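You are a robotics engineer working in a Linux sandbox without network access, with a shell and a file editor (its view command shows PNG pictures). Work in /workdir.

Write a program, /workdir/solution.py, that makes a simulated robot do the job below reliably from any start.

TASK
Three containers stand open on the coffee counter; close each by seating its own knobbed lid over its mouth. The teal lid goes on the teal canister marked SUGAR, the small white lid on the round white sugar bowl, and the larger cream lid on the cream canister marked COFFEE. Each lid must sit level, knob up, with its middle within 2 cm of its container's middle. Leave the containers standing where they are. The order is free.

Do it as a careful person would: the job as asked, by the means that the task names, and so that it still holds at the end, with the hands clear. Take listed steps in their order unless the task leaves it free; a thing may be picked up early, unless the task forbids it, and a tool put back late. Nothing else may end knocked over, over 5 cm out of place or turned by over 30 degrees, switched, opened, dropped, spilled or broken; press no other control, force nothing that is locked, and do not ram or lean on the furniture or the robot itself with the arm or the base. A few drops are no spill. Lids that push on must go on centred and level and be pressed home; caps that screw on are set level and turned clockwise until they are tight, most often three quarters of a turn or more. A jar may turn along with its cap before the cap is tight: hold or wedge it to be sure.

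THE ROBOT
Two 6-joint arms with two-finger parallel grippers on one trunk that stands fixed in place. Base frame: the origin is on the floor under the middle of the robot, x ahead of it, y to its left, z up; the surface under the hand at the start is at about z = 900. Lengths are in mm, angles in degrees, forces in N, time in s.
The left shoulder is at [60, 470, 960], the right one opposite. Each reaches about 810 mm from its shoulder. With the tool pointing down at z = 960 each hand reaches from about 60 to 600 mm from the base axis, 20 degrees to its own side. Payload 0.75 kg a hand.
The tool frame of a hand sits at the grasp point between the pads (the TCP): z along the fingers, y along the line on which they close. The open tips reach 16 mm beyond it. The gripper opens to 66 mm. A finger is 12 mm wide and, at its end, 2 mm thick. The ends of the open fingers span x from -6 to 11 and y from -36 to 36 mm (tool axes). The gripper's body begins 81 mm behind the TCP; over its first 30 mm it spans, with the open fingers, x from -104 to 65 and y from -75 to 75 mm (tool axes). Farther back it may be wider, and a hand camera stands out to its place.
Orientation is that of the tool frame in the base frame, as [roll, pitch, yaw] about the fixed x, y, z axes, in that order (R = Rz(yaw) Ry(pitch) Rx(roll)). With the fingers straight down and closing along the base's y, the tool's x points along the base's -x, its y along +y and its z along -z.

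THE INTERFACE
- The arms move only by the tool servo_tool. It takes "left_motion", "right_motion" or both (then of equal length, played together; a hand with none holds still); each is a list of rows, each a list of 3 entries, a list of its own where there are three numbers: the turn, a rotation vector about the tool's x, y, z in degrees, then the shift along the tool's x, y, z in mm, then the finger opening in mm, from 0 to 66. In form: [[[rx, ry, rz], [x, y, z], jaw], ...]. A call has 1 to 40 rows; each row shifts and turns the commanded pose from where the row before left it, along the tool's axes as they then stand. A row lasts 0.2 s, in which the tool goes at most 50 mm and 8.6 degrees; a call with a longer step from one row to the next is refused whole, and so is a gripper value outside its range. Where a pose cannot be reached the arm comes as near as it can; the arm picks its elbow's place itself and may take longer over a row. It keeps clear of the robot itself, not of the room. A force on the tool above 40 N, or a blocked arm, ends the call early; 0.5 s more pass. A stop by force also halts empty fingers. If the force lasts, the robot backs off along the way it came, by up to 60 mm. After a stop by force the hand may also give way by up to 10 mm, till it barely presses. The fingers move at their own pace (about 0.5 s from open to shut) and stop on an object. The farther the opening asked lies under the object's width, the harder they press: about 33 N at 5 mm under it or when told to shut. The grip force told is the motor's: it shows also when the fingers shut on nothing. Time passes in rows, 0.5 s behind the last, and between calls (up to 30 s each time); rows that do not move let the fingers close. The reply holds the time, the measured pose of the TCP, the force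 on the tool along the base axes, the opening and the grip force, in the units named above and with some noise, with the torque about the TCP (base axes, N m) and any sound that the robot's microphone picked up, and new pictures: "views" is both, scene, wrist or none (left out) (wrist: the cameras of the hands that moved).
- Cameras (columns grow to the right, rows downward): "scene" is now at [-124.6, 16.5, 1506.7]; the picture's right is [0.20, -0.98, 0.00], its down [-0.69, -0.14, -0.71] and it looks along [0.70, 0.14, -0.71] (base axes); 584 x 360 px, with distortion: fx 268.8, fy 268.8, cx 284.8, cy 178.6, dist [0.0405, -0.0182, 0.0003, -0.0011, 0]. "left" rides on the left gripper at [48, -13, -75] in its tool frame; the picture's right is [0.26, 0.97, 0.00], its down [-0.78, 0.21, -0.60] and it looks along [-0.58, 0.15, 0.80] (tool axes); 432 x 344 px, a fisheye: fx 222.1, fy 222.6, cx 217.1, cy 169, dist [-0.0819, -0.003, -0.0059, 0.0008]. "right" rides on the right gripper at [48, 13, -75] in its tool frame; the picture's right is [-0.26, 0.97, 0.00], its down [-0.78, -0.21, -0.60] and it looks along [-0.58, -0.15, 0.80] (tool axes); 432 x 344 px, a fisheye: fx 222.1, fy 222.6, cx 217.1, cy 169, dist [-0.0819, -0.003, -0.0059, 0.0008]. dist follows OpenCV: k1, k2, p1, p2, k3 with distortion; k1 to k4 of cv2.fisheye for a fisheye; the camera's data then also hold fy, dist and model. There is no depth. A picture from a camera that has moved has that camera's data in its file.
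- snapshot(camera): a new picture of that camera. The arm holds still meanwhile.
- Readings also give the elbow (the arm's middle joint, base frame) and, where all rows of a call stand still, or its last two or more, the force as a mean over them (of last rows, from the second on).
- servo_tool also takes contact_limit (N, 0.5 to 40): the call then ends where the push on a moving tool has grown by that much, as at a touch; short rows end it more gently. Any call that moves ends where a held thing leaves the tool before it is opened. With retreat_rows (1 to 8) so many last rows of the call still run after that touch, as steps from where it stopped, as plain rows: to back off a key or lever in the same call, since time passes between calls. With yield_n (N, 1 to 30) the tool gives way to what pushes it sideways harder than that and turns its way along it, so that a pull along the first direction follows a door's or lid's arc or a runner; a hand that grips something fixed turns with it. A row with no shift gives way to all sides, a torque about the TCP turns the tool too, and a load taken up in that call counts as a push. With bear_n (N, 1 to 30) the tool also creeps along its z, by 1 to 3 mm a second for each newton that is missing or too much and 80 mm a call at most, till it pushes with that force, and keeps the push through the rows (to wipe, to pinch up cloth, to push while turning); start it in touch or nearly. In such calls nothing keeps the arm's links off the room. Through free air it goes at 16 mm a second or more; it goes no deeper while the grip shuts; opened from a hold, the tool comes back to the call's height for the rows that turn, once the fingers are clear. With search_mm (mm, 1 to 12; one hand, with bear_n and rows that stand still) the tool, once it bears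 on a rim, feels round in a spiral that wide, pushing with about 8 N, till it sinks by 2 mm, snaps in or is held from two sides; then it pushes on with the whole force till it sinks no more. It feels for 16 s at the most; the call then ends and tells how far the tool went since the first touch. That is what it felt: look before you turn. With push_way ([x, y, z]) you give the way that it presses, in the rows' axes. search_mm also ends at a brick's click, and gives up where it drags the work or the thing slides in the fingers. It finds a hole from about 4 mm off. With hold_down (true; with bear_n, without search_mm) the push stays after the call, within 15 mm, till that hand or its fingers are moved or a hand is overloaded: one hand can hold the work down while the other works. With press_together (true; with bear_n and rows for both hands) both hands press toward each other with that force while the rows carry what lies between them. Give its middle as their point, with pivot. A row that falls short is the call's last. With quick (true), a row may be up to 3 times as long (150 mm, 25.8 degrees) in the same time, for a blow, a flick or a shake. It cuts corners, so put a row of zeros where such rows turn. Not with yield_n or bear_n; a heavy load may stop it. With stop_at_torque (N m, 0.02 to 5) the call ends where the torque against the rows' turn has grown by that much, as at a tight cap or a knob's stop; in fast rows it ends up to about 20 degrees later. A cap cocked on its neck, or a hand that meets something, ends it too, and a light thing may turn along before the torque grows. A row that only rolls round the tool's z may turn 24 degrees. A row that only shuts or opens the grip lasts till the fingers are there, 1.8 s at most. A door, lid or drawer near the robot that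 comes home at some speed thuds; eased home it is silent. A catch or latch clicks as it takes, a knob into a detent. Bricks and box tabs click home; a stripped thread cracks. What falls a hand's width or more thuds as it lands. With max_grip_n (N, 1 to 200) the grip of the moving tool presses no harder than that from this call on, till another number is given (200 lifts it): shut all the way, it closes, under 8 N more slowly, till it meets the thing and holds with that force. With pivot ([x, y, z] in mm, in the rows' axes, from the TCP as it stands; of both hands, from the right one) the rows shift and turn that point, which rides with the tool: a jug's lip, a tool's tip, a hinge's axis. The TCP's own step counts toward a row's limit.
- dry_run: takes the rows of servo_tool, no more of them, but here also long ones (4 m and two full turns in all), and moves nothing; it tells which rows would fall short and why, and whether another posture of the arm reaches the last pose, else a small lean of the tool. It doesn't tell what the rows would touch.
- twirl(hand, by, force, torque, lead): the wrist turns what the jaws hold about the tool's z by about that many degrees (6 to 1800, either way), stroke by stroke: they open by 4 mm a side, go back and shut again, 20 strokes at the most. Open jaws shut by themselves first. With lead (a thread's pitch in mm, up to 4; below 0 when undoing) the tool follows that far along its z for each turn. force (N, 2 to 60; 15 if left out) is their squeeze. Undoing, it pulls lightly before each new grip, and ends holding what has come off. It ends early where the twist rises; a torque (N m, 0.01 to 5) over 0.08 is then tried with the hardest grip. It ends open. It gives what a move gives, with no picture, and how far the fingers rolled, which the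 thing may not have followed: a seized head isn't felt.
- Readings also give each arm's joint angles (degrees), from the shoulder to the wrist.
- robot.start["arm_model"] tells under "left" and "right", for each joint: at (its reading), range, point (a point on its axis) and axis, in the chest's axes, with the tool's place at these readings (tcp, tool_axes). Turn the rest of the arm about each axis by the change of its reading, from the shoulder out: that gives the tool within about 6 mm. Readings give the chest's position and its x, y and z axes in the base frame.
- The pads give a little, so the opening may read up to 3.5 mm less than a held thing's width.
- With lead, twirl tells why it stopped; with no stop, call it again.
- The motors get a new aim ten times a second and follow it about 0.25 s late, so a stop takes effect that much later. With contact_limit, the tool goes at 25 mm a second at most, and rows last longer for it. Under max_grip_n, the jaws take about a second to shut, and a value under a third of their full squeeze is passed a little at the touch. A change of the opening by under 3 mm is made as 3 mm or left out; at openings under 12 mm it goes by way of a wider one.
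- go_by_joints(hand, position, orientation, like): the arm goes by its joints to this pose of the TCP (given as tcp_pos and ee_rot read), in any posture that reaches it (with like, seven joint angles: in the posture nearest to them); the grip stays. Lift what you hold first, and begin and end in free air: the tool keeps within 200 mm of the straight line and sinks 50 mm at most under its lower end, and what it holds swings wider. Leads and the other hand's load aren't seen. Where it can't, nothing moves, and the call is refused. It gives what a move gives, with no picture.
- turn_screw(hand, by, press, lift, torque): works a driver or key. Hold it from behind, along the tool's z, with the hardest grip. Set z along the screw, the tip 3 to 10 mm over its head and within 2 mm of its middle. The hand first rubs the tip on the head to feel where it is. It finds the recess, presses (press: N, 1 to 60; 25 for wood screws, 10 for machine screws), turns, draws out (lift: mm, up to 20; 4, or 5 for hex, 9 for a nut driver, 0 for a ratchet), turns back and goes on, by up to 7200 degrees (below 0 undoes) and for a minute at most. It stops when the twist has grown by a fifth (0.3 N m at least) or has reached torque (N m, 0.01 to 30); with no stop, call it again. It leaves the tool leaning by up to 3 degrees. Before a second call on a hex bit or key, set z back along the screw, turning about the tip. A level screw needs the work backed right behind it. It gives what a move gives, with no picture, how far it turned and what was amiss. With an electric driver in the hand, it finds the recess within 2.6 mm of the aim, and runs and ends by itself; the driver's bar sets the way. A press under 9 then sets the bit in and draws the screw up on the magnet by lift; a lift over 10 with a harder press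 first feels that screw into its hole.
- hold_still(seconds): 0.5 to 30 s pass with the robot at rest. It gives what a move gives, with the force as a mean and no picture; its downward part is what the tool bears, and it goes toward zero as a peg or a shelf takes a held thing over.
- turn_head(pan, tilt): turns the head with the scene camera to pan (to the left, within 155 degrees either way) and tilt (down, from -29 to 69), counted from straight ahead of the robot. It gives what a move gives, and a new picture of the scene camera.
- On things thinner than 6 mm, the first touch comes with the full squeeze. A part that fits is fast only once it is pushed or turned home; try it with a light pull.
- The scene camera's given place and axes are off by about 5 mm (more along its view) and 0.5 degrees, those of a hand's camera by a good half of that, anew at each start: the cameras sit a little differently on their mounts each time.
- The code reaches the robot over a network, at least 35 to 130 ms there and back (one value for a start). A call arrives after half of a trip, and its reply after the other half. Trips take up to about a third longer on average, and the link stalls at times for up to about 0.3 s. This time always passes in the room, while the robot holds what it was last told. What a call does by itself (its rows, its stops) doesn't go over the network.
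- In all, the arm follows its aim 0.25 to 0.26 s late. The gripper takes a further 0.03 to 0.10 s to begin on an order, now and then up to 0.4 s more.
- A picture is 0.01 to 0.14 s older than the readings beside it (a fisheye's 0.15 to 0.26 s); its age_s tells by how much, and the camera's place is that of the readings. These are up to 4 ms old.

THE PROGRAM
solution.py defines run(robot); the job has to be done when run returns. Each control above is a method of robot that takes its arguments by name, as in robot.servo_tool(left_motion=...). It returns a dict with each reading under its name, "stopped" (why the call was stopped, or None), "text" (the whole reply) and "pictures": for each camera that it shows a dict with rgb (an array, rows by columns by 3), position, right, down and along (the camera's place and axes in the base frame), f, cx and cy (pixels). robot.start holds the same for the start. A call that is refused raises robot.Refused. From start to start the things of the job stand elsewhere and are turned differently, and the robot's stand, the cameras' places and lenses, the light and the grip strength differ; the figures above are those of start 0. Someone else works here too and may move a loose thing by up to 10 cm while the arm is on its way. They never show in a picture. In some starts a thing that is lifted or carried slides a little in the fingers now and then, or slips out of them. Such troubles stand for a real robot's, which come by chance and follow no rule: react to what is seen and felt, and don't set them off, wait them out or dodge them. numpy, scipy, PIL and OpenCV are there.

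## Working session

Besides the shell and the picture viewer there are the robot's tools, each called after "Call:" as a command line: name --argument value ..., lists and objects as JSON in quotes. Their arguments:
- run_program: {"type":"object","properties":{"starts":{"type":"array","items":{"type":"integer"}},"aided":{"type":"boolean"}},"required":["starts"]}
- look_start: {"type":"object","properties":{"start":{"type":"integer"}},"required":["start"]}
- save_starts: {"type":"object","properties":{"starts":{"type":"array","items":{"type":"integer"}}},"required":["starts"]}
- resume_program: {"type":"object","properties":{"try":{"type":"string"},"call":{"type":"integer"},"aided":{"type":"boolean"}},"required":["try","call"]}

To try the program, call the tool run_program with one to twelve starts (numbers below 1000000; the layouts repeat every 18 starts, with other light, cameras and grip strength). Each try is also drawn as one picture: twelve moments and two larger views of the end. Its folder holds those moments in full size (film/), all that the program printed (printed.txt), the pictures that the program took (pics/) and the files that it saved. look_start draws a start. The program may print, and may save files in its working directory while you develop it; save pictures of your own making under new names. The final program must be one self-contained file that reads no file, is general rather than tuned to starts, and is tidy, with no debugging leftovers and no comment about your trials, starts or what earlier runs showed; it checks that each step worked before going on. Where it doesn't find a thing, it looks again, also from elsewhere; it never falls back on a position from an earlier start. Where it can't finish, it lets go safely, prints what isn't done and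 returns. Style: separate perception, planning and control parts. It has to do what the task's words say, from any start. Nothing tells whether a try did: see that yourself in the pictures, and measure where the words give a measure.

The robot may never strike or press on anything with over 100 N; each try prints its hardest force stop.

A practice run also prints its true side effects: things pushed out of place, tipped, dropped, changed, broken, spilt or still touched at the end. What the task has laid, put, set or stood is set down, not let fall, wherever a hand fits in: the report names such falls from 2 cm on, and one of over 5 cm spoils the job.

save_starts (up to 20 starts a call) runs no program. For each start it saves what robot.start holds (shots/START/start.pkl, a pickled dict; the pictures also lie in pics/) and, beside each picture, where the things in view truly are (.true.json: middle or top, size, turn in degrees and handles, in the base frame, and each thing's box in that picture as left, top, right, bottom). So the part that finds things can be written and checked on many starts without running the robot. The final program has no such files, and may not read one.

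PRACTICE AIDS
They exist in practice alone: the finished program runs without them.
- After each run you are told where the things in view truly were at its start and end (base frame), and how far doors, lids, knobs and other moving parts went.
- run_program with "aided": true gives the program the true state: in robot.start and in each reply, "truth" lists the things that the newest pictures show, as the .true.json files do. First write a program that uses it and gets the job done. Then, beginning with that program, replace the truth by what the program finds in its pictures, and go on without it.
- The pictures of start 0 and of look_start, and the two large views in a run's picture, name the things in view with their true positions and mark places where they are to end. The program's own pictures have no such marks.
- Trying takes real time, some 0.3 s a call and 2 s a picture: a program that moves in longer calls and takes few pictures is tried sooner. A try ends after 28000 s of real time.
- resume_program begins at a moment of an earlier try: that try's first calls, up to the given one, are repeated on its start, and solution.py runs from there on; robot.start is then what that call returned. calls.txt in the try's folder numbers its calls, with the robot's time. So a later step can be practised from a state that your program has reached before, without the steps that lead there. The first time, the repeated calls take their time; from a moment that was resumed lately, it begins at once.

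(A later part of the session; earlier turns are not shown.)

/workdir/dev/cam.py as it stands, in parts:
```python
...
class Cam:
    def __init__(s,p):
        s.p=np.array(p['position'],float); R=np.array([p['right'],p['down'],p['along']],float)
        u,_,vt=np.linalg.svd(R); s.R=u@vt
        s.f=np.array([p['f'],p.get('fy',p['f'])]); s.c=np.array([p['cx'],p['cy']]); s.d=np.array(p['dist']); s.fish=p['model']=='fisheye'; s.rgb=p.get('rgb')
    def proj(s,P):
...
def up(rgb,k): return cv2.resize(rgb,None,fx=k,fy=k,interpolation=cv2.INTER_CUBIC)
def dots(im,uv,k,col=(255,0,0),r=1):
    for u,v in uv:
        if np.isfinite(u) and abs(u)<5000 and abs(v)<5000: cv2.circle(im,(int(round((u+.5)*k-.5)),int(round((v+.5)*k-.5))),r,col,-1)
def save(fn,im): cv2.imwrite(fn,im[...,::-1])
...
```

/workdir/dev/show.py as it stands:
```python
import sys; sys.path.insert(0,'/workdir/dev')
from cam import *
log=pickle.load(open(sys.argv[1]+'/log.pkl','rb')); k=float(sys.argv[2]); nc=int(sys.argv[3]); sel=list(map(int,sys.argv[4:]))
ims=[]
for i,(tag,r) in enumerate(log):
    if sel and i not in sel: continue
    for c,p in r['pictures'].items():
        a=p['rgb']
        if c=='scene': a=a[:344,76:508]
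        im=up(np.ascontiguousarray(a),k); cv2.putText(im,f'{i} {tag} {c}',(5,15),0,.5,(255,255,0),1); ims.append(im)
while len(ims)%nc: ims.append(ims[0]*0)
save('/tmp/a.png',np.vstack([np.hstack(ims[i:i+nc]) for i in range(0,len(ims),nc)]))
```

Call:
run_program --starts '[0]' --aided true

```text
start 0: the program ran to its end; ended at 100 s after 66 calls; force stops 2, the hardest at 50 N; side effects: canister was pushed out of place; picture: runs/003_start0/film.png
truly, at the start (base frame, mm): lid middle [370.0, 250.0, 922.0], turned -90.0 degrees; canister middle [460.0, 160.0, 945.0], turned -90.0 degrees; sugar bowl lid middle [408.0, -125.0, 918.0], turned -157.0 degrees; sugar bowl middle [522.0, 24.0, 932.0], turned 129.0 degrees; lid middle [370.0, -250.0, 922.0], turned -90.0 degrees; canister middle [569.0, -149.0, 945.0], turned 87.0 degrees; milk jug middle [565.0, 286.0, 955.0], turned -118.0 degrees; bar cloth middle [618.0, -303.0, 901.0], its own corners [[539.0, -218.0, 901.0], [534.0, -377.0, 901.0], [693.0, -384.0, 903.0], [698.0, -225.0, 901.0]], 100% lying open
truly, at the end (base frame, mm): lid middle [309.0, 296.0, 922.0], turned -84.0 degrees; canister middle [554.0, 181.0, 945.0], turned -95.0 degrees; sugar bowl lid middle [405.0, -120.0, 918.0], turned -158.0 degrees; sugar bowl middle [522.0, 24.0, 932.0], turned 129.0 degrees; lid middle [370.0, -250.0, 922.0], turned -90.0 degrees; canister middle [569.0, -149.0, 945.0], turned 87.0 degrees; milk jug middle [581.0, 292.0, 955.0], turned -104.0 degrees; two-cup button middle [699.0, 324.0, 1180.0], slid to -0.0 (shut 0.0, open 2.0); blue latte cup middle [576.0, 434.0, 932.0], turned 110.0 degrees; one-cup button middle [699.0, 355.0, 1180.0], slid to -0.0 (shut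 0.0, open 2.0); program button middle [699.0, 386.0, 1180.0], slid to -0.0 (shut 0.0, open 2.0); steam wand middle [707.0, 303.0, 1097.0], turned to -0.0 degrees (shut 0.0, open 45.0); dose dial middle [693.0, 431.0, 1176.0], turned to 60.0 degrees (shut 0.0, open 60.0)
truly, parts that move: grind button slides from 0 (shut) to 2 (open) mm: -0 at the start, -0 to -0 on the way, -0 at the end; dose dial turns from 0 (shut) to 60 (open) degrees: 60 at the start, 60 to 60 on the way, 60 at the end; power button slides from 0 (shut) to 2 (open) mm: -0 at the start, -0 to -0 on the way, -0 at the end; program button slides from 0 (shut) to 2 (open) mm: -0 at the start, -0 to -0 on the way, -0 at the end; one-cup button slides from 0 (shut) to 2 (open) mm: -0 at the start, -0 to -0 on the way, -0 at the end; two-cup button slides from 0 (shut) to 2 (open) mm: -0 at the start, -0 to -0 on the way, -0 at the end; top coffee cabinet drawer slides from 0 (shut) to 475 (open) mm: 0 at the start, 0 to 0 on the way, 0 at the end; steam wand turns from 0 (shut) to 45 (open) degrees: -0 at the start, -0 to -0 on the way, -0 at the end
0, 944.0] [[305.0, 298.0, 939.0]]
      canister [554.0, 181.0, 945.0] 0 [900.0, 990.0] None
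      sugar bowl lid [405.0, -120.0, 918.0] 0 [900.0, 936.0] [[405.0, -120.0, 932.0]]
      sugar bowl [522.0, 24.0, 932.0] 0 [900.0, 965.0] None
      lid [370.0, -250.0, 922.0] 0 [900.0, 944.0] [[370.0, -250.0, 939.0]]
      canister [569.0, -149.0, 945.0] 0 [900.0, 990.0] None
55 obs right t 75.8 p [ 276.4 -103.2 1098.2] err [-15.8 -26.   -1.8] [ 0.3  0.5 -3.7] F [-6.0, -10.4, -5.8] gap 65.6 0.1 None
56 obs right t 77.2 p [ 277.8  -97.7 1048.2] err [-14.4 -20.5   6.9] [ 1.1 -0.1 -3.3] F [-0.1, 1.2, 7.8] gap 65.6 0.2 None
57 obs snap right
      lid [305.0, 298.0, 922.0] 0 [900.0, 944.0] [[305.0, 298.0, 939.0]]
      canister [554.0, 181.0, 945.0] 0 [900.0, 990.0] None
      sugar bowl lid [405.0, -120.0, 918.0] 0 [900.0, 936.0] [[405.0, -120.0, 932.0]]
      sugar bowl [522.0, 24.0, 932.0] 0 [900.0, 965.0] None
      lid [370.0, -250.0, 922.0] 0 [900.0, 944.0] [[370.0, -250.0, 939.0]]
      canister [569.0, -149.0, 945.0] 0 [900.0, 990.0] None
58 obs right t 78.5 p [ 282.2  -89.7 1066.1] err [-15.7 -22.9 -33.9] [-8.3  5.9 -2.9] F [6.6, 13.2, 2.6] gap 65.6 0.1 None
59 obs right t 79.3 p [ 282.1  -91.  1063.1] err [-15.8 -24.2  63. ] [-8.3  6.  -3. ] F [6.0, 12.5, 2.8] gap 65.6 0.1 None
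60 obs snap right
      lid [305.0, 298.0, 922.0] 0 [900.0, 944.0] [[305.0, 298.0, 939.0]]
      canister [554.0, 181.0, 945.0] 0 [900.0, 990.0] None
      sugar bowl lid [405.0, -120.0, 918.0] 0 [900.0, 936.0] [[405.0, -120.0, 932.0]]
      sugar bowl [522.0, 24.0, 932.0] 0 [900.0, 965.0] None
      lid [370.0, -250.0, 922.0] 0 [900.0, 944.0] [[370.0, -250.0, 939.0]]
      canister [569.0, -149.0, 945.0] 0 [900.0, 990.0] None
61 park right t 83.3 p [ 275.4 -477.2 1246.3] err [-24.6  -7.2 116.3] [-6.5  5.  -2.3] F [-7.1, -0.9, -16.1] gap 65.6 0.0 None
62 back left t 85.8 p [ 216.8   60.6 1260.7] err [-149.9 -191.7  186. ] [-30.1 -34.2 -29.6] F [0.8, -12.0, 8.6] gap 0.0 0.1 None
63 back left t 92.4 p [412.3 244.7 933.3] err [ 184.  -372.4   63.8] [-32.8 -36.2 -29.1] F [-13.2, 9.4, 16.3] gap 0.0 0.1 None
64 open left t 93.7 p [414.4 244.6 934.1] err [ 186.1 -372.5   64.6] [-32.7 -36.6 -28.9] F [-4.0, 5.9, 21.9] gap 65.9 0.1 None
65 up left t 97.3 p [ 217.6   69.5 1262.8] err [-149.1 -182.8  188.1] [-31.1 -34.4 -29.2] F [-0.4, 10.4, -11.1] gap 65.9 0.1 None
66 park left t 99.8 p [ 278.5  278.8 1191.6] err [ -21.5 -191.2   61.6] [-31.4 -34.6 -29. ] F [5.7, -7.2, 8.0] gap 65.9 0.0 None
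```

```bash
cd /workdir; grep -v "canister\|sugar bowl \[\|lid \[370" runs/003_start0/printed.txt | sed -n '17,62p' | cut -c1-330; python3 dev/show.py runs/003_start0 1.3 3 5 9 13 17 24 26 30 33 36 | tail -1
```

```text
17 v snap right
18 v right t 23.8 p [ 350.2 -202.1 1051.4] err [-22.1 -23.4  -8.6] [-0.6  0.9 -2.9] F [-0.3, 1.4, -9.3] gap 65.9 0.1 None
19 above right t 24.9 p [ 361.8 -177.  1094.8] err [-21.8 -27.8   3.7] [ 0.7 -0.5 -3.2] F [-8.7, -10.2, -8.9] gap 65.9 0.1 None
20 near right t 26.5 p [ 374.4 -164.   976.8] err [-17.3 -22.8  12. ] [ 0.9 -0.7 -3.2] F [2.0, 0.7, 7.2] gap 65.9 0.0 None
21 at right t 27.8 p [ 402.3 -132.4  931.8] err [-20.2 -27.4   6.1] [ 0.2 -0.1 -3.3] F [-10.5, -9.5, 0.1] gap 65.9 0.0 None
22 at right t 28.6 p [ 405.4 -127.8  935.5] err [-19.9 -27.4   3.9] [-0. -0. -3.] F [-10.7, -8.4, 0.4] gap 65.9 0.0 None
23 at right t 29.6 p [ 406.6 -127.6  936.9] err [-18.5 -27.2   3. ] [-0.  -0.  -2.8] F [-9.0, -9.5, -2.2] gap 65.9 0.0 None
24 at snap right
25 shut right t 31.3 p [ 407.2 -128.   936.9] err [-17.9 -27.6   3. ] [-0.  -0.  -3.3] F [-6.4, -8.6, -0.2] gap 18.2 33.2 None
26 shut snap right
      sugar bowl lid [404.0, -122.0, 918.0] 0 [900.0, 936.0] [[404.0, -122.0, 932.0]]
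27 lift right t 32.7 p [ 389.2 -152.2  991.4] err [-15.9 -24.4  -6.3] [-0.5  0.6 -3.2] F [10.1, 8.8, -2.6] gap 18.2 33.3 None
28 show right t 34.3 p [ 305.5 -111.2 1070. ] err [-14.5 -23.7 -10. ] [-1.2  0.7 -3.6] F [-0.4, 1.1, -11.1] gap 18.2 32.2 None
29 show right t 36.0 p [ 308.1  -27.4 1084. ] err [-11.9 -27.4   4. ] [ 0.2 -0.2 -3.3] F [-7.5, -16.4, -10.9] gap 18.2 32.7 None
30 held snap right
      sugar bowl lid [307.0, -23.0, 1066.0] 1 [1048.0, 1085.0] [[307.0, -23.0, 1080.0]]
31 obs left t 39.8 p [ 293.2   84.3 1100.3] err [1.  7.1 0.3] [0.2 0.2 0.3] F [-6.5, 9.6, -5.3] gap 65.9 0.0 None
32 obs left t 41.2 p [ 294.4   78.9 1049.3] err [2.2 1.7 8. ] [-0.8 -0.3  0.2] F [1.1, -1.5, 6.9] gap 65.9 0.0 None
33 obs snap left
      sugar bowl lid [307.0, -23.0, 1066.0] 1 [1047.0, 1085.0] [[307.0, -23.0, 1080.0]]
34 obs left t 42.5 p [ 297.6   69.5 1070.4] err [ -0.3   2.7 -29.6] [ 8.5  4.4 -0.1] F [8.8, -12.0, 2.1] gap 65.9 0.1 None
35 obs left t 43.4 p [ 296.9   70.2 1067.8] err [-1.   3.4 67.7] [ 8.3  4.3 -0.3] F [8.5, -10.7, 0.5] gap 65.9 0.1 None
36 obs snap left
      sugar bowl lid [307.0, -23.0, 1066.0] 1 [1047.0, 1085.0] [[307.0, -23.0, 1080.0]]
37 park left t 44.3 p [ 297.    72.  1067.1] err [  -3.  -398.   -62.9] [-24.2 -41.2 -57.5] F [8.1, -12.1, 0.3] gap 65.9 0.1 None
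38 back right t 46.2 p [ 388.5 -148.3 1062.4] err [-16.6 -20.5  -5.3] [-0.7  0.7 -2.9] F [11.6, 13.2, 5.2] gap 18.2 32.7 None
39 back right t 48.8 p [ 409.8 -125.8  945.6] err [-15.3 -25.4  11.7] [ 0.5 -0.7 -3.5] F [1.4, 0.6, 6.5] gap 18.2 32.8 None
40 open right t 50.5 p [ 409.8 -125.6  945.4] err [-15.3 -25.2  11.5] [ 0.5 -0.7 -3.5] F [-0.4, -0.2, 0.6] gap 65.6 0.2 None
41 up right t 52.1 p [ 389.8 -151.3 1057.8] err [-15.3 -23.5  -9.9] [-0.7  1.1 -3.1] F [0.7, -0.4, -8.7] gap 65.6 0.0 None
42 park right t 55.3 p [ 264.  -491.  1124.2] err [-36.  -21.   -5.8] [ 1.3  0.4 -3. ] F [2.0, 0.1, -9.5] gap 65.6 0.1 None
43 above left t 56.3 p [ 285.6   64.3 1070.7] err [ -56.3 -205.6  -27.4] [-23.  -22.1 -26.8] F [6.5, -4.4, 0.8] gap 65.9 0.0 None
44 near left t 57.1 p [ 285.    63.6 1071.2] err [ -66.3 -199.7   99.4] [-23.1 -22.2 -26.7] F [1.2, 2.5, 1.0] gap 65.9 0.1 None
45 at left t 59.9 p [475.7 130.7 947.8] err [  42.7 -321.3  102.5] [-23.7 -22.4 -27.3] F [-14.7, 10.2, -2.2] gap 65.9 0.1 None
46 at left t 61.8 p [462.5 208.8 917.5] err [ 138.5 -364.8   75.3] [-27.9 -27.8 -27.4] F [-13.7, 7.5, -0.7] gap 65.9 0.0 stopped in row 6 (left hand): the force on the tool passed its limit at 43 N (the readings are from after the stop); the commanded pose is now the measured one
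47 at left t 63.5 p [423.  261.1 916.7] err [ 194.7 -356.    47.2] [-32.  -35.  -24.9] F [23.8, -16.8, 20.4] gap 66.2 0.3 None
48 at snap left
49 shut left t 64.8 p [411.3 249.1 916.3] err [ 183.  -368.    46.8] [-31.6 -34.1 -29.2] F [-6.6, 2.7, -0.2] gap 0.0 0.2 stopped in row 1 (left hand): the force on the tool passed its limit at 50 N (the readings are from after the stop); the commanded pose is now the measured one
50 shut snap left
      lid [306.0, 298.0, 922.0] 0 [900.0, 944.0] [[306.0, 298.0, 939.0]]
      sugar bowl lid [405.0, -120.0, 918.0] 0 [900.0, 936.0] [[405.0, -120.0, 932.0]]
51 lift left t 68.5 p [ 243.8   25.  1216.7] err [-122.9 -227.3  212. ] [-30.8 -34.5 -29.2] F [-1.7, 11.9, -5.7] gap 0.0 0.0 None
52 show left t 70.0 p [ 138.8   19.3 1251.7] err [-181.2 -155.7  171.7] [-29.4 -34.1 -29.3] F [1.4, -1.5, -9.9] gap 0.0 0.1 None
53 show left t 72.2 p [  33.8 -104.6 1320.7] err [-286.2 -104.6  240.7] [-30.8 -35.  -29.4] F [5.2, 20.7, -17.6] gap 0.0 0.0 None
54 held snap left
      lid [305.0, 298.0, 922.0] 0 [900.0, 944.0] [[305.0, 298.0, 939.0]]
      sugar bowl lid [405.0, -120.0, 918.0] 0 [900.0, 936.0] [[405.0, -120.0, 932.0]]
```

View /tmp/a.png

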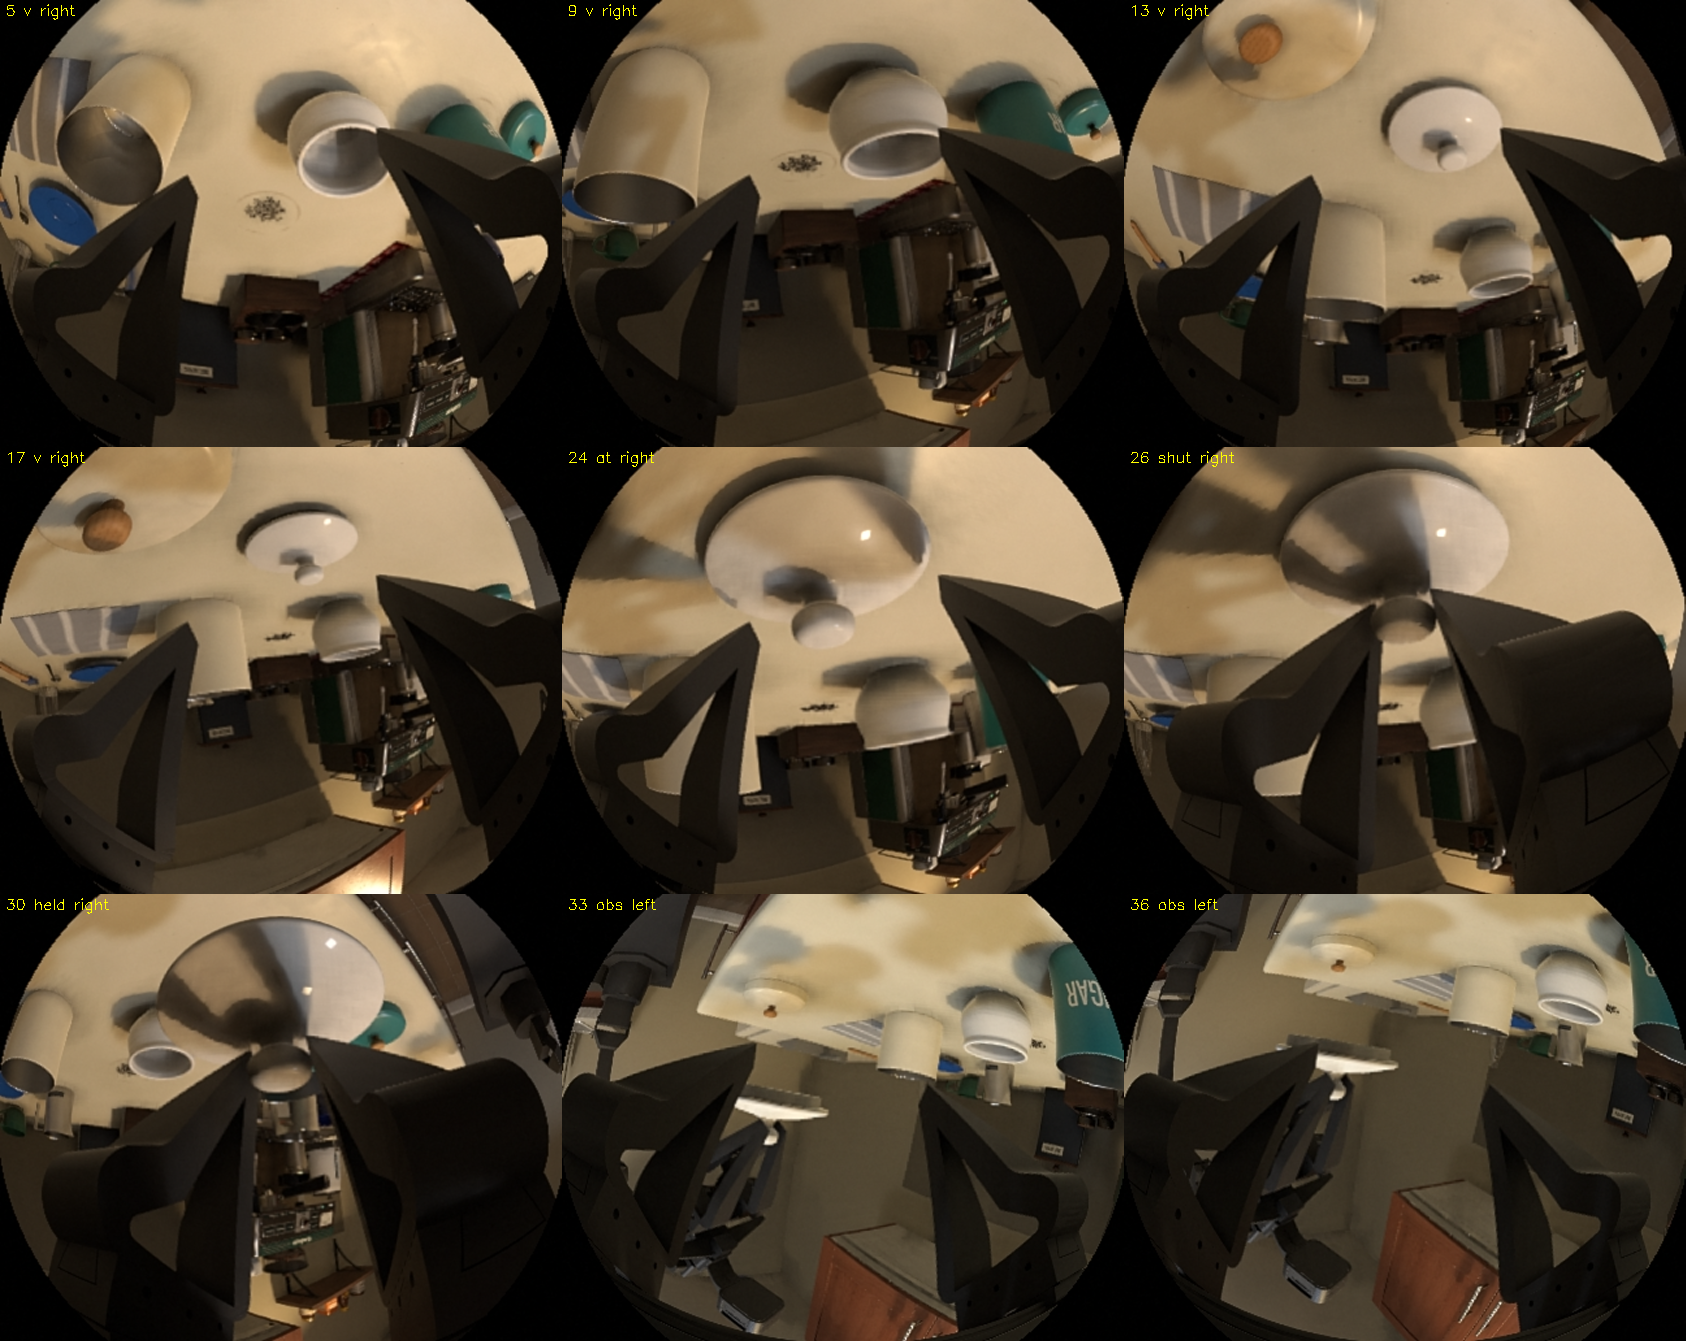

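```bash
cd /workdir; sed -n '3,8p' runs/003_start0/printed.txt | cut -c1-250; python3 -c "
import pickle
log=pickle.load(open('runs/003_start0/log.pkl','rb'))
import re
for i in (3,4,25,29,32,34,35,37,46):
    r=log[i][1]; print(i,[l for l in r['text'].split('\n') if not re.match(r'(t:|chest|head|(left|right)_(tcp|ee|force|torque|finger|grip|elbow)|.*joints allow)',l)], [k for k in r if not re.match('left|right|chest|head',k)])
"
```

```text
3 v right t 8.4 p [ 473.6  -65.5 1067.7] err [-12.7 -32.3   7.7] [ 0.4 -0.3 -3.6] F [-12.6, -13.2, -6.3] gap 65.9 0.1 None
4 v right t 9.6 p [ 473.9  -65.2 1067.9] err [-12.4 -32.    7.5] [ 0.4 -0.3 -3.6] F [-10.1, -11.0, -5.4] gap 65.9 0.1 None
5 v snap right
6 v right t 10.6 p [ 474.1  -64.9 1067.3] err [-12.2 -31.7   7.3] [ 0.5 -0.4 -3.5] F [3.3, 3.0, 5.2] gap 65.9 0.0 None
7 v right t 12.1 p [ 468.5  -69.8 1050.2] err [ -9.1 -27.3  -9.8] [-1.2  1.2 -3.2] F [16.2, 15.1, 5.0] gap 65.9 0.1 None
8 v right t 13.5 p [ 466.   -71.7 1018.3] err [-11.6 -29.2  -1.8] [-0.5  0.5 -3.2] F [11.2, 10.5, 4.7] gap 65.9 0.2 None
3 ['left_joint angles: [-1.6, -33.7, 0.0, 109.3, 1.6, 84.9, -1.3]', 'right_joint angles: [44.4, 46.2, 0.0, 16.9, -0.2, 101.5, 1.0]', 'right hand out of reach, approached as far as the arm can: row 16 (row 16: the arm is stretched; short by 4.0 mm and 0.0 degrees)'] ['stopped', 'text', 't', 'truth', 'pictures']
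4 ['left_mean force: [8.8, -1.44, 10.44]', 'left_joint angles: [-1.6, -33.7, 0.0, 109.3, 1.6, 84.9, -1.3]', 'right_mean force: [-10.49, -11.07, -4.86]', 'right_joint angles: [44.4, 46.6, 0.0, 16.2, -0.2, 101.8, 1.0]'] ['stopped', 'text', 't', 'truth', 'pictures']
25 ['left_mean force: [8.44, -1.2, 10.2]', 'left_joint angles: [-1.6, -33.7, 0.0, 109.3, 1.6, 84.9, -1.3]', 'right_mean force: [-7.3, -7.9, -0.79]', 'right_joint angles: [44.6, 9.9, 0.0, 109.0, -0.3, 26.1, 0.4]'] ['stopped', 'text', 't', 'truth', 'pictures']
29 ['left_mean force: [8.65, -1.6, 9.97]', 'left_joint angles: [-1.6, -33.7, 0.0, 109.3, 1.6, 84.9, -1.3]', 'right_mean force: [-6.81, -14.97, -8.69]', 'right_joint angles: [61.7, 6.3, 0.0, 84.5, -2.9, 53.9, 4.8]'] ['stopped', 'text', 't', 'truth', 'pictures']
32 ['left_mean force: [1.18, -1.49, 7.09]', 'left_joint angles: [58.0, -9.4, 0.0, 119.7, 10.3, 14.2, -11.5]', 'right_mean force: [-7.31, -15.86, -9.36]', 'right_joint angles: [61.7, 6.3, 0.0, 84.5, -2.9, 53.9, 4.8]'] ['stopped', 'text', 't', 'truth', 'pictures']
34 ['left_joint angles: [58.3, -10.1, 0.0, 122.1, 43.6, 3.7, -45.1]', "left hand out of reach, approached as far as the arm can: row 2 (row 2: the arm can't take that pose from this posture; short by 6.0 mm and 2.0 degrees)", 'right_joint angles: [61.7, 6.3, 0.0, 84.5, -2.9, 53.9, 4.8]'] ['stopped', 'text', 't', 'truth', 'pictures']
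35 ['left_joint angles: [58.2, -10.1, 0.0, 122.7, 56.9, 3.4, -58.4]', "left hand out of reach, approached as far as the arm can: row 1 (row 1: the arm can't take that pose from this posture; short by 19.0 mm and 0.0 degrees)", 'right_joint angles: [61.7, 6.3, 0.0, 84.5, -2.9, 53.9, 4.8]'] ['stopped', 'text', 't', 'truth', 'pictures']
37 ['left_joint angles: [58.2, -10.3, 0.0, 123.2, 58.3, 2.9, -59.5]', "left hand out of reach, approached as far as the arm can: row 1 (row 1: the arm can't take that pose from this posture; short by 26.0 mm and 5.0 degrees)", 'right_joint angles: [61.7, 6.3, 0.0, 84.5, -2.9, 53.9, 4.8]'] ['stopped', 'text', 't', 'truth', 'pictures']
46 ['left_joint angles: [31.1, 9.4, 0.0, 117.3, 20.6, 12.8, -22.1]', 'right_joint angles: [-9.5, -40.4, 0.0, 113.8, 3.4, 87.3, -5.6]', 'stops so far: 1, the hardest at 43 N', 'stopped in row 6 (left hand): the force on the tool passed its limit at 43 N (the readings are from after the stop); the commanded pose is now the measured one'] ['stopped', 'text', 't', 'stops so far', 'stopped in row 6 (left hand)', 'truth', 'pictures']
```

```bash
cd /workdir/dev; cat > t2.py <<'E'
from cam import *
def side(p,c,w=65,z0=-15,z1=75,k=6):
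    cam=Cam(p); d=np.array([c[0],c[1],0])-cam.p*[1,1,0]; d/=np.linalg.norm(d); r=np.array([d[1],-d[0],0])
    u,v=np.meshgrid(np.arange(-w*k,w*k)/k,z1-np.arange((z1-z0)*k)/k)
    uv=cam.proj(np.array([c[0],c[1],900.])+u[...,None]*r+v[...,None]*[0,0,1.]).astype('f4')
    im=cv2.remap(cam.rgb,uv[...,0],uv[...,1],cv2.INTER_CUBIC)
    im[::10*k,::5]=(255,0,0); im[::5,(w%10)*k::10*k]=(255,0,0); print(cam.p-[c[0],c[1],900])
    return im
a=pickle.load(open('../runs/002_start0/log.pkl','rb')); b=pickle.load(open('../runs/003_start0/log.pkl','rb'))
P=lambda l,i:list(l[i][1]['pictures'].values())[0]
ims=[side(P(a,15),(370,250)),side(P(b,17),(408,-125)),side(P(b,24),(522,24)),side(P(b,36),(307,-23),z0=125,z1=215)]
save('/tmp/a.png',np.vstack([np.hstack(ims[:2]),np.hstack(ims[2:])]))
E
python3 t2.py
```

```text
[-153.1   93.5   54.4]
[-128.7 -125.5  106.5]
[-181.7 -199.8   70.1]
[-64.3 163.6 153.7]
```

View /tmp/a.png

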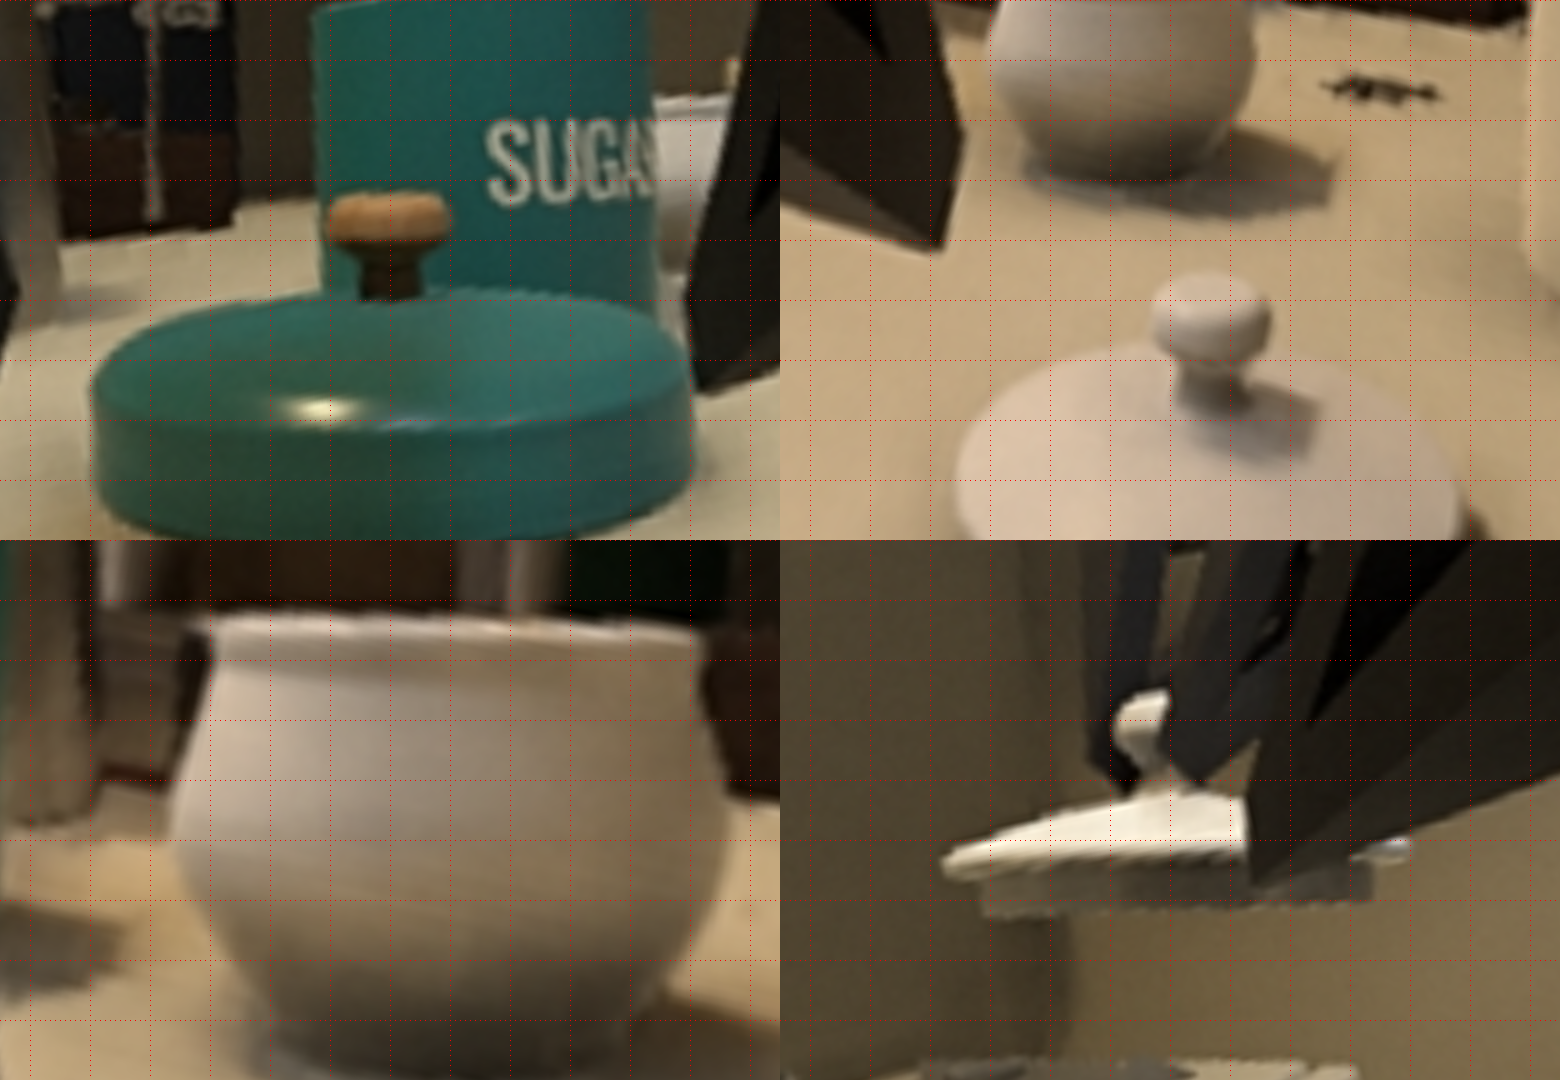

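```bash
cd /workdir/dev; cat > vis.py <<'E'
from dataclasses import dataclass, field, replace

import cv2
import numpy as np
from scipy.spatial.transform import Rotation

UP = np.array([0.0, 0.0, 1.0])


def unit(v):
    return v / (np.linalg.norm(v, axis=-1, keepdims=True) + 1e-12)


def turn(rotvec):
    return Rotation.from_rotvec(rotvec).as_matrix()


def angle_between(a, b):
    return float(np.degrees(np.arctan2(np.linalg.norm(np.cross(a, b)), np.dot(a, b))))


@dataclass(frozen=True)
class Shape:
    parts: tuple
    rings: tuple = ()


CANISTER = Shape(parts=(((47, 0), (48, 1.5), (48, 90)),), rings=((47.5, 90),))
BOWL = Shape(parts=(((29, 0), (36.5, 12), (42, 22), (44.5, 32), (44, 39), (41.5, 49), (38, 60)),
                    ((38, 60), (39.3, 63), (38.3, 65))), rings=((35, 64.5),))
CAP = Shape(parts=(((50.5, 0), (50.5, 17), (49, 19.5), (30, 23.5), (5, 25.5)),
                   ((6, 34), (10, 36.5), (10.7, 39), (9.8, 42), (6, 44))))
PLUG = Shape(parts=(((38.5, 7), (39, 8.5), (38, 10.5), (25, 15.5), (6, 19.5)),
                    ((5, 25), (8.5, 28), (9.5, 31), (8.5, 34), (4.5, 36))))


@dataclass
class Body:
    shape: Shape
    foot: np.ndarray
    axis: np.ndarray = field(default_factory=lambda: UP.copy())
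    support: float = 0.0
    cov: np.ndarray = None

    def at(self, height):
        return self.foot + height * self.axis

    def hides(self, points, eye, grow=-0.6):
        steps = np.geomspace(1.0, 260.0, 70)[:, None, None]
        rays = eye - points
        probe = points + unit(rays) * np.minimum(steps, np.linalg.norm(rays, axis=1)[:, None]) - self.foot
        z = probe @ self.axis
        r = np.sqrt(np.maximum((probe * probe).sum(-1) - z * z, 0))
        hidden = np.zeros(len(points), bool)
        for part in self.shape.parts:
            radii, heights = np.array(part).T
            within = (z > heights[0] - grow) & (z < heights[-1] + grow)
            hidden |= (within & (r < np.interp(z, heights, radii) + grow)).any(0)
        return hidden

    def outline(self, eye, spacing):
        height = (eye - self.foot) @ self.axis
        toward = eye - self.at(height)
        reach = np.linalg.norm(toward) + 1e-6
        frame = np.array([toward / reach, np.cross(self.axis, toward / reach), self.axis])
        curves = []
        for part in self.shape.parts:
            r, z = np.array(part, float).T
            cosine = (r[:-1] - np.diff(r) / np.diff(z) * (z[:-1] - height)) / reach
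            limb = np.r_[np.pi * (height < z[0]), np.arccos(np.clip(cosine, -1, 1)), np.pi * (height > z[-1])]
            pieces = []
            for i in range(len(r)):
                pieces.append(((r[i], z[i], limb[i]), (r[i], z[i], limb[i + 1])))
                if i + 1 < len(r) and abs(cosine[i]) < 1:
                    pieces.append(((r[i], z[i], limb[i + 1]), (r[i + 1], z[i + 1], limb[i + 1])))
            curves.append(pieces)
        curves += [[((r, z, 0), (r, z, np.pi))] for r, z in self.shape.rings]
        points, tangents, labels = [], [], []
        for label, pieces in enumerate(curves):
            first, last = np.array(pieces, float).transpose(1, 0, 2)
            change = last - first
            length = np.sqrt(change[:, 0] ** 2 + change[:, 1] ** 2 + (first[:, 0] * change[:, 2]) ** 2) + 1e-9
            ends = np.cumsum(length)
            count = max(6, int(ends[-1] / spacing))
            along = (np.arange(count) + 0.5) / count * ends[-1]
            k = np.searchsorted(ends, along)
            r, z, phi = (last[k] - change[k] * ((ends[k] - along) / length[k])[:, None]).T
            dr, dz, dphi = change[k].T
            c, s = np.cos(phi), np.sin(phi)
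            for side in (1, -1):
                points.append(np.c_[r * c, side * r * s, z])
                tangents.append(side * np.c_[dr * c - r * s * dphi, side * (dr * s + r * c * dphi), dz])
                labels.append(np.full(count, label))
        points = np.vstack(points) @ frame + self.foot
        shown = ~self.hides(points, eye)
        return points[shown], unit(np.vstack(tangents) @ frame)[shown], np.concatenate(labels)[shown]


class View:
    def __init__(self, picture):
        self.rgb = np.asarray(picture["rgb"], np.float32)
        self.eye = np.array(picture["position"], float)
        u, _, vt = np.linalg.svd(np.array([picture["right"], picture["down"], picture["along"]], float))
        self.axes = u @ vt
        self.focal = np.array([picture["f"], picture.get("fy", picture["f"])])
        self.centre = np.array([picture["cx"], picture["cy"]])
        self.dist = np.r_[picture.get("dist", []), np.zeros(5)]
        self.fisheye = picture.get("model") == "fisheye"
        self.clear = np.zeros(self.rgb.shape[:2], np.uint8)
        self.clear[3:-3, 3:-3] = 1
        if self.fisheye:
            rows, columns = np.indices(self.clear.shape)
            self.clear[np.hypot(columns - self.centre[0], rows - self.centre[1]) > 209] = 0
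        red, green, blue = np.moveaxis(np.log(self.rgb + 25), -1, 0)
        self.colour = np.dstack([(red + green + blue) / 3, 1.5 * (red - green), 1.5 * ((red + green) / 2 - blue)])
        smooth = cv2.GaussianBlur(self.colour, (0, 0), 0.9)
        gx = cv2.Scharr(smooth, -1, 1, 0) / 32
        gy = cv2.Scharr(smooth, -1, 0, 1) / 32
        xx, yy, xy = (gx * gx).sum(-1), (gy * gy).sum(-1), (gx * gy).sum(-1)
        power = xx + yy
        around = cv2.GaussianBlur(power, (0, 0), 2.0)
        self.edges = np.dstack([xx - yy, 2 * xy]) / (0.5 * power + 0.5 * around + 0.015 ** 2)[..., None]

    def project(self, points):
        x, y, z = np.moveaxis((points - self.eye) @ self.axes.T, -1, 0)
        k = self.dist
        if self.fisheye:
            r = np.hypot(x, y) + 1e-9
            t = np.arctan2(r, z)
            t2 = np.minimum(t * t, 2.0)
            gain = t * (1 + t2 * (k[0] + t2 * (k[1] + t2 * (k[2] + t2 * k[3])))) / r
            u, v = x * gain, y * gain
        else:
            z = np.maximum(z, 1.0)
            x, y = x / z, y / z
            r2 = np.minimum(x * x + y * y, 3.0)
            gain = 1 + r2 * (k[0] + r2 * (k[1] + r2 * k[4]))
            u = x * gain + 2 * k[2] * x * y + k[3] * (r2 + 2 * x * x)
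            v = y * gain + 2 * k[3] * x * y + k[2] * (r2 + 2 * y * y)
        return np.stack([u, v], -1) * self.focal + self.centre

    @staticmethod
    def sample(image, pixels, method=cv2.INTER_LINEAR):
        grid = np.clip(pixels, -1e3, 1e4).astype(np.float32).reshape(-1, pixels.shape[-2], 2)
        return cv2.remap(image, grid, None, method).reshape(pixels.shape[:-1] + image.shape[2:])

    def pixel_size(self, point):
        return np.linalg.norm(point - self.eye) / self.focal[0]

    def trace(self, body, others=(), step=3.0):
        points, tangents, labels = body.outline(self.eye, step * self.pixel_size(body.at(30)))
        pixels = self.project(points)
        shown = self.sample(self.clear, pixels, cv2.INTER_NEAREST) > 0
        for other in others:
            shown &= ~other.hides(points, self.eye, 2.5 * self.pixel_size(other.foot))
        along = unit(self.project(points + 0.1 * tangents) - pixels)
        normals = np.c_[-along[:, 1], along[:, 0]]
        return points[shown], pixels[shown], normals[shown], labels[shown], shown.mean()

    def edge_offsets(self, pixels, normals, span):
        offsets = np.arange(-span - 1.5, span + 1.51, 0.5)
        along = np.c_[normals[:, 1], -normals[:, 0]]
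        across = pixels[:, None] + offsets[:, None] * normals[:, None]
        profile = sum(self.sample(self.colour, across + t * along[:, None], cv2.INTER_CUBIC) for t in (-1.5, -0.5, 0.5, 1.5)) / 4
        slope = np.linalg.norm(profile[:, 4:] + profile[:, 3:-1] - profile[:, 1:-3] - profile[:, :-4], axis=-1) / 3
        before, here, after = slope[:, :-2], slope[:, 1:-1], slope[:, 2:]
        peak = (here >= before) & (here > after)
        shift = 0.25 * (before - after) / np.minimum(before - 2 * here + after, -1e-9)
        nearby = cv2.dilate(here, np.ones((1, 11), np.uint8))
        strength = peak * here ** 2 / (here ** 2 + 0.012 ** 2) * (here / (nearby + 1e-9))
        return offsets[3:-3] + np.clip(shift, -0.5, 0.5), strength


def doubled(normals):
    return np.stack([normals[..., 0] ** 2 - normals[..., 1] ** 2, 2 * normals[..., 0] * normals[..., 1]], -1)


def best_shifts(view, body, sideways, depth, others=(), count=4):
    points, pixels, normals, labels, _ = view.trace(body, others, 5.0)
    if len(points) < 12:
        return []
    size = view.pixel_size(points.mean(0))
    sight = unit(points.mean(0) - view.eye)
    right = unit(np.cross(view.axes[1], sight))
    lateral = np.arange(-sideways, sideways + 1e-6, max(2 * size, sideways / 20))
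    deep = np.linspace(-depth, depth, 2 * int(depth / (9 * size * size + 1)) + 1) if depth > 9 * size * size + 1 else np.zeros(1)
    grid = np.stack(np.meshgrid(lateral, lateral, deep, indexing="ij"), -1).reshape(-1, 3)
    shifts = grid @ np.array([right, np.cross(sight, right), sight])
    edges = cv2.GaussianBlur(view.edges * view.clear[..., None], (0, 0), 1.2)
    scores = np.concatenate([(view.sample(edges, view.project(points + chunk[:, None])) * doubled(normals)).sum(-1).mean(1)
                             for chunk in np.array_split(shifts, len(shifts) // 2000 + 1)])
    found = []
    for _ in range(count):
        best = shifts[np.argmax(scores)]
        found.append(best)
        scores[np.linalg.norm((grid - grid[np.argmax(scores)]) * [1, 1, 0.3], axis=1) < 6 * size] = -1
    return found


def refine(view, body, prior, spread, lean, others=(), widths=(3, 2, 1.5, 1, 0.8, 0.8)):
    body = replace(body, support=0.0)
    first = unit(np.cross(prior.axis, [0.0, 1.0, 0.1]))
    hinges = np.array([first, np.cross(prior.axis, first)])
    stiffness = np.diag(np.r_[np.ones(3) / np.asarray(spread, float), [1 / np.radians(lean)] * 2] ** 2)
    for width in widths:
        points, pixels, normals, labels, seen = view.trace(body, others)
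        if len(points) < 12:
            return replace(body, support=0.0)
        pull = np.stack([((view.project(points + 0.1 * e) - pixels) * normals).sum(1) * 10 for e in np.eye(3)], 1)
        jacobian = np.c_[pull, np.cross(points - body.foot, pull) @ hinges.T]
        offsets, strength = view.edge_offsets(pixels, normals, np.ceil(2 * width + 2))
        drift = np.r_[body.foot - prior.foot, hinges @ np.cross(prior.axis, body.axis)]
        step = np.zeros(5)
        rows = np.arange(len(points))
        for _ in range(4):
            liking = strength * np.exp(-0.5 * ((offsets - (jacobian @ step)[:, None]) / width) ** 2)
            pick = liking.argmax(1)
            weight = liking[rows, pick] / width ** 2
            normal = jacobian.T @ (jacobian * weight[:, None]) + stiffness
            step = np.linalg.solve(normal, jacobian.T @ (weight * offsets[rows, pick]) - stiffness @ drift)
        body = replace(body, foot=body.foot + step[:3], axis=turn(step[3:] @ hinges) @ body.axis,
                       support=float(liking.max(1).mean()), cov=np.linalg.inv(normal))
        body.dbg = (pixels, normals, offsets[rows, pick], offsets[rows, pick] - jacobian @ step, liking.max(1), labels, points, seen)
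    return body


def locate(view, guess, sideways, depth, lean, others=()):
    spread = [max(sideways, depth)] * 3
    fits = [refine(view, replace(guess, foot=guess.foot + s), guess, spread, lean, others) for s in best_shifts(view, guess, sideways, depth, others)]
    return max(fits, key=lambda b: b.support, default=replace(guess, support=0.0))
E
cat > dv.py <<'E'
import pickle,cv2,numpy as np
from cam import up,dots,save,truth
np.set_printoptions(precision=2,suppress=True,linewidth=170)
def load(n):
    import glob
    return pickle.load(open(glob.glob(f'/workdir/runs/{n:03d}_*/log.pkl')[0],'rb'))
def P(l,i): return list(l[i][1]['pictures'].values())[0]
def draw(view,bodies,k=2,crop=None,txt='',others=()):
    im=up(view.rgb.astype('u1'),k); allp=[]
    for b in bodies:
        pts,px,n,lab,_=view.trace(b,[o for o in others if o is not b]); dots(im,px,k,(255,0,0),1); allp.append(px)
    if crop:
        px=np.vstack(allp)
        if len(px)==0: px=np.array([[0,0],[431,343.]])
        c=(px.max(0)+px.min(0))/2*k; s=int((np.ptp(px,axis=0).max()+24)*k)
        im=cv2.resize(cv2.getRectSubPix(im,(s,s),(float(c[0]),float(c[1]))),(crop,crop),interpolation=cv2.INTER_AREA)
    if view.fisheye: im=np.ascontiguousarray(im[::-1,::-1])
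    cv2.putText(im,txt,(3,14),0,.45,(255,255,0),1)
    return im
def sheet(ims,nc,fn='/tmp/a.png'):
    ims=list(ims)
    while len(ims)%nc: ims.append(ims[0]*0)
    save(fn,np.vstack([np.hstack(ims[i:i+nc]) for i in range(0,len(ims),nc)]))
E
cat > t3.py <<'E'
from vis import *; from dv import *
import time
a=load(2); b=load(3); ims=[]
for l,i,sh,c in [(a,9,CAP,(370,250)),(a,12,CAP,(370,250)),(a,15,CAP,(370,250)),(a,23,CAP,(370,-250)),(a,26,CAP,(370,-250)),(a,29,CAP,(370,-250)),(b,13,PLUG,(408,-125)),(b,24,PLUG,(408,-125)),(b,5,BOWL,(522,24)),(b,9,BOWL,(522,24)),(b,5,CANISTER,(569,-149)),(a,4,CANISTER,(460,160))]:
    t=time.time(); v=View(P(l,i)); g=Body(sh,np.array([*c,900.])); f=locate(v,g,22,12,4)
    print(i,f.foot-g.foot,np.degrees(f.axis[:2]),round(f.support,2),np.sqrt(np.diag(f.cov))*[1,1,1,57,57],round(time.time()-t,2))
    ims.append(draw(v,[f],4,400,str(i)))
sheet(ims,4)
E
python3 t3.py
```

```text
9 [ 4.51 -3.66 -5.48] [2.31 0.56] 0.78 [0.21 0.13 0.19 0.21 0.24] 0.1
12 [ 5.56 -3.42 -4.41] [1.53 1.16] 0.74 [0.13 0.08 0.1  0.14 0.14] 0.19
15 [ 6.93 -5.69 -1.95] [1.4  1.97] 0.79 [0.4  0.26 0.13 0.17 0.18] 0.06
23 [-6.22 -6.61 -6.17] [ 2.49 -0.35] 0.83 [0.19 0.11 0.16 0.19 0.22] 0.07
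26 [-3.26 -8.84 -4.99] [ 1.99 -0.59] 0.7 [0.1  0.07 0.08 0.12 0.17] 0.17
29 [ 2.03 -7.08 -4.84] [-0.23 -1.47] 0.72 [0.36 0.21 0.12 0.16 0.18] 0.07
13 [-9.71 -5.25 -0.36] [ 3.14 -1.02] 0.87 [0.29 0.29 0.42 0.33 0.34] 0.05
24 [-3.83 -9.74 -1.34] [ 2.38 -0.58] 0.82 [0.08 0.06 0.07 0.11 0.13] 0.19
5 [-14.51  -5.42   1.68] [2.01 1.41] 0.64 [0.37 0.4  0.37 0.33 0.33] 0.07
9 [-6.18 -7.99 -3.41] [ 2.27 -0.23] 0.61 [0.31 0.31 0.19 0.22 0.23] 0.08
5 [-9.21 -1.82 -6.31] [ 2.77 -1.52] 0.85 [0.31 0.2  0.24 0.16 0.15] 0.07
4 [  5.24 -11.04  -7.22] [2.22 0.37] 0.91 [0.53 0.43 0.32 0.22 0.22] 0.05
```

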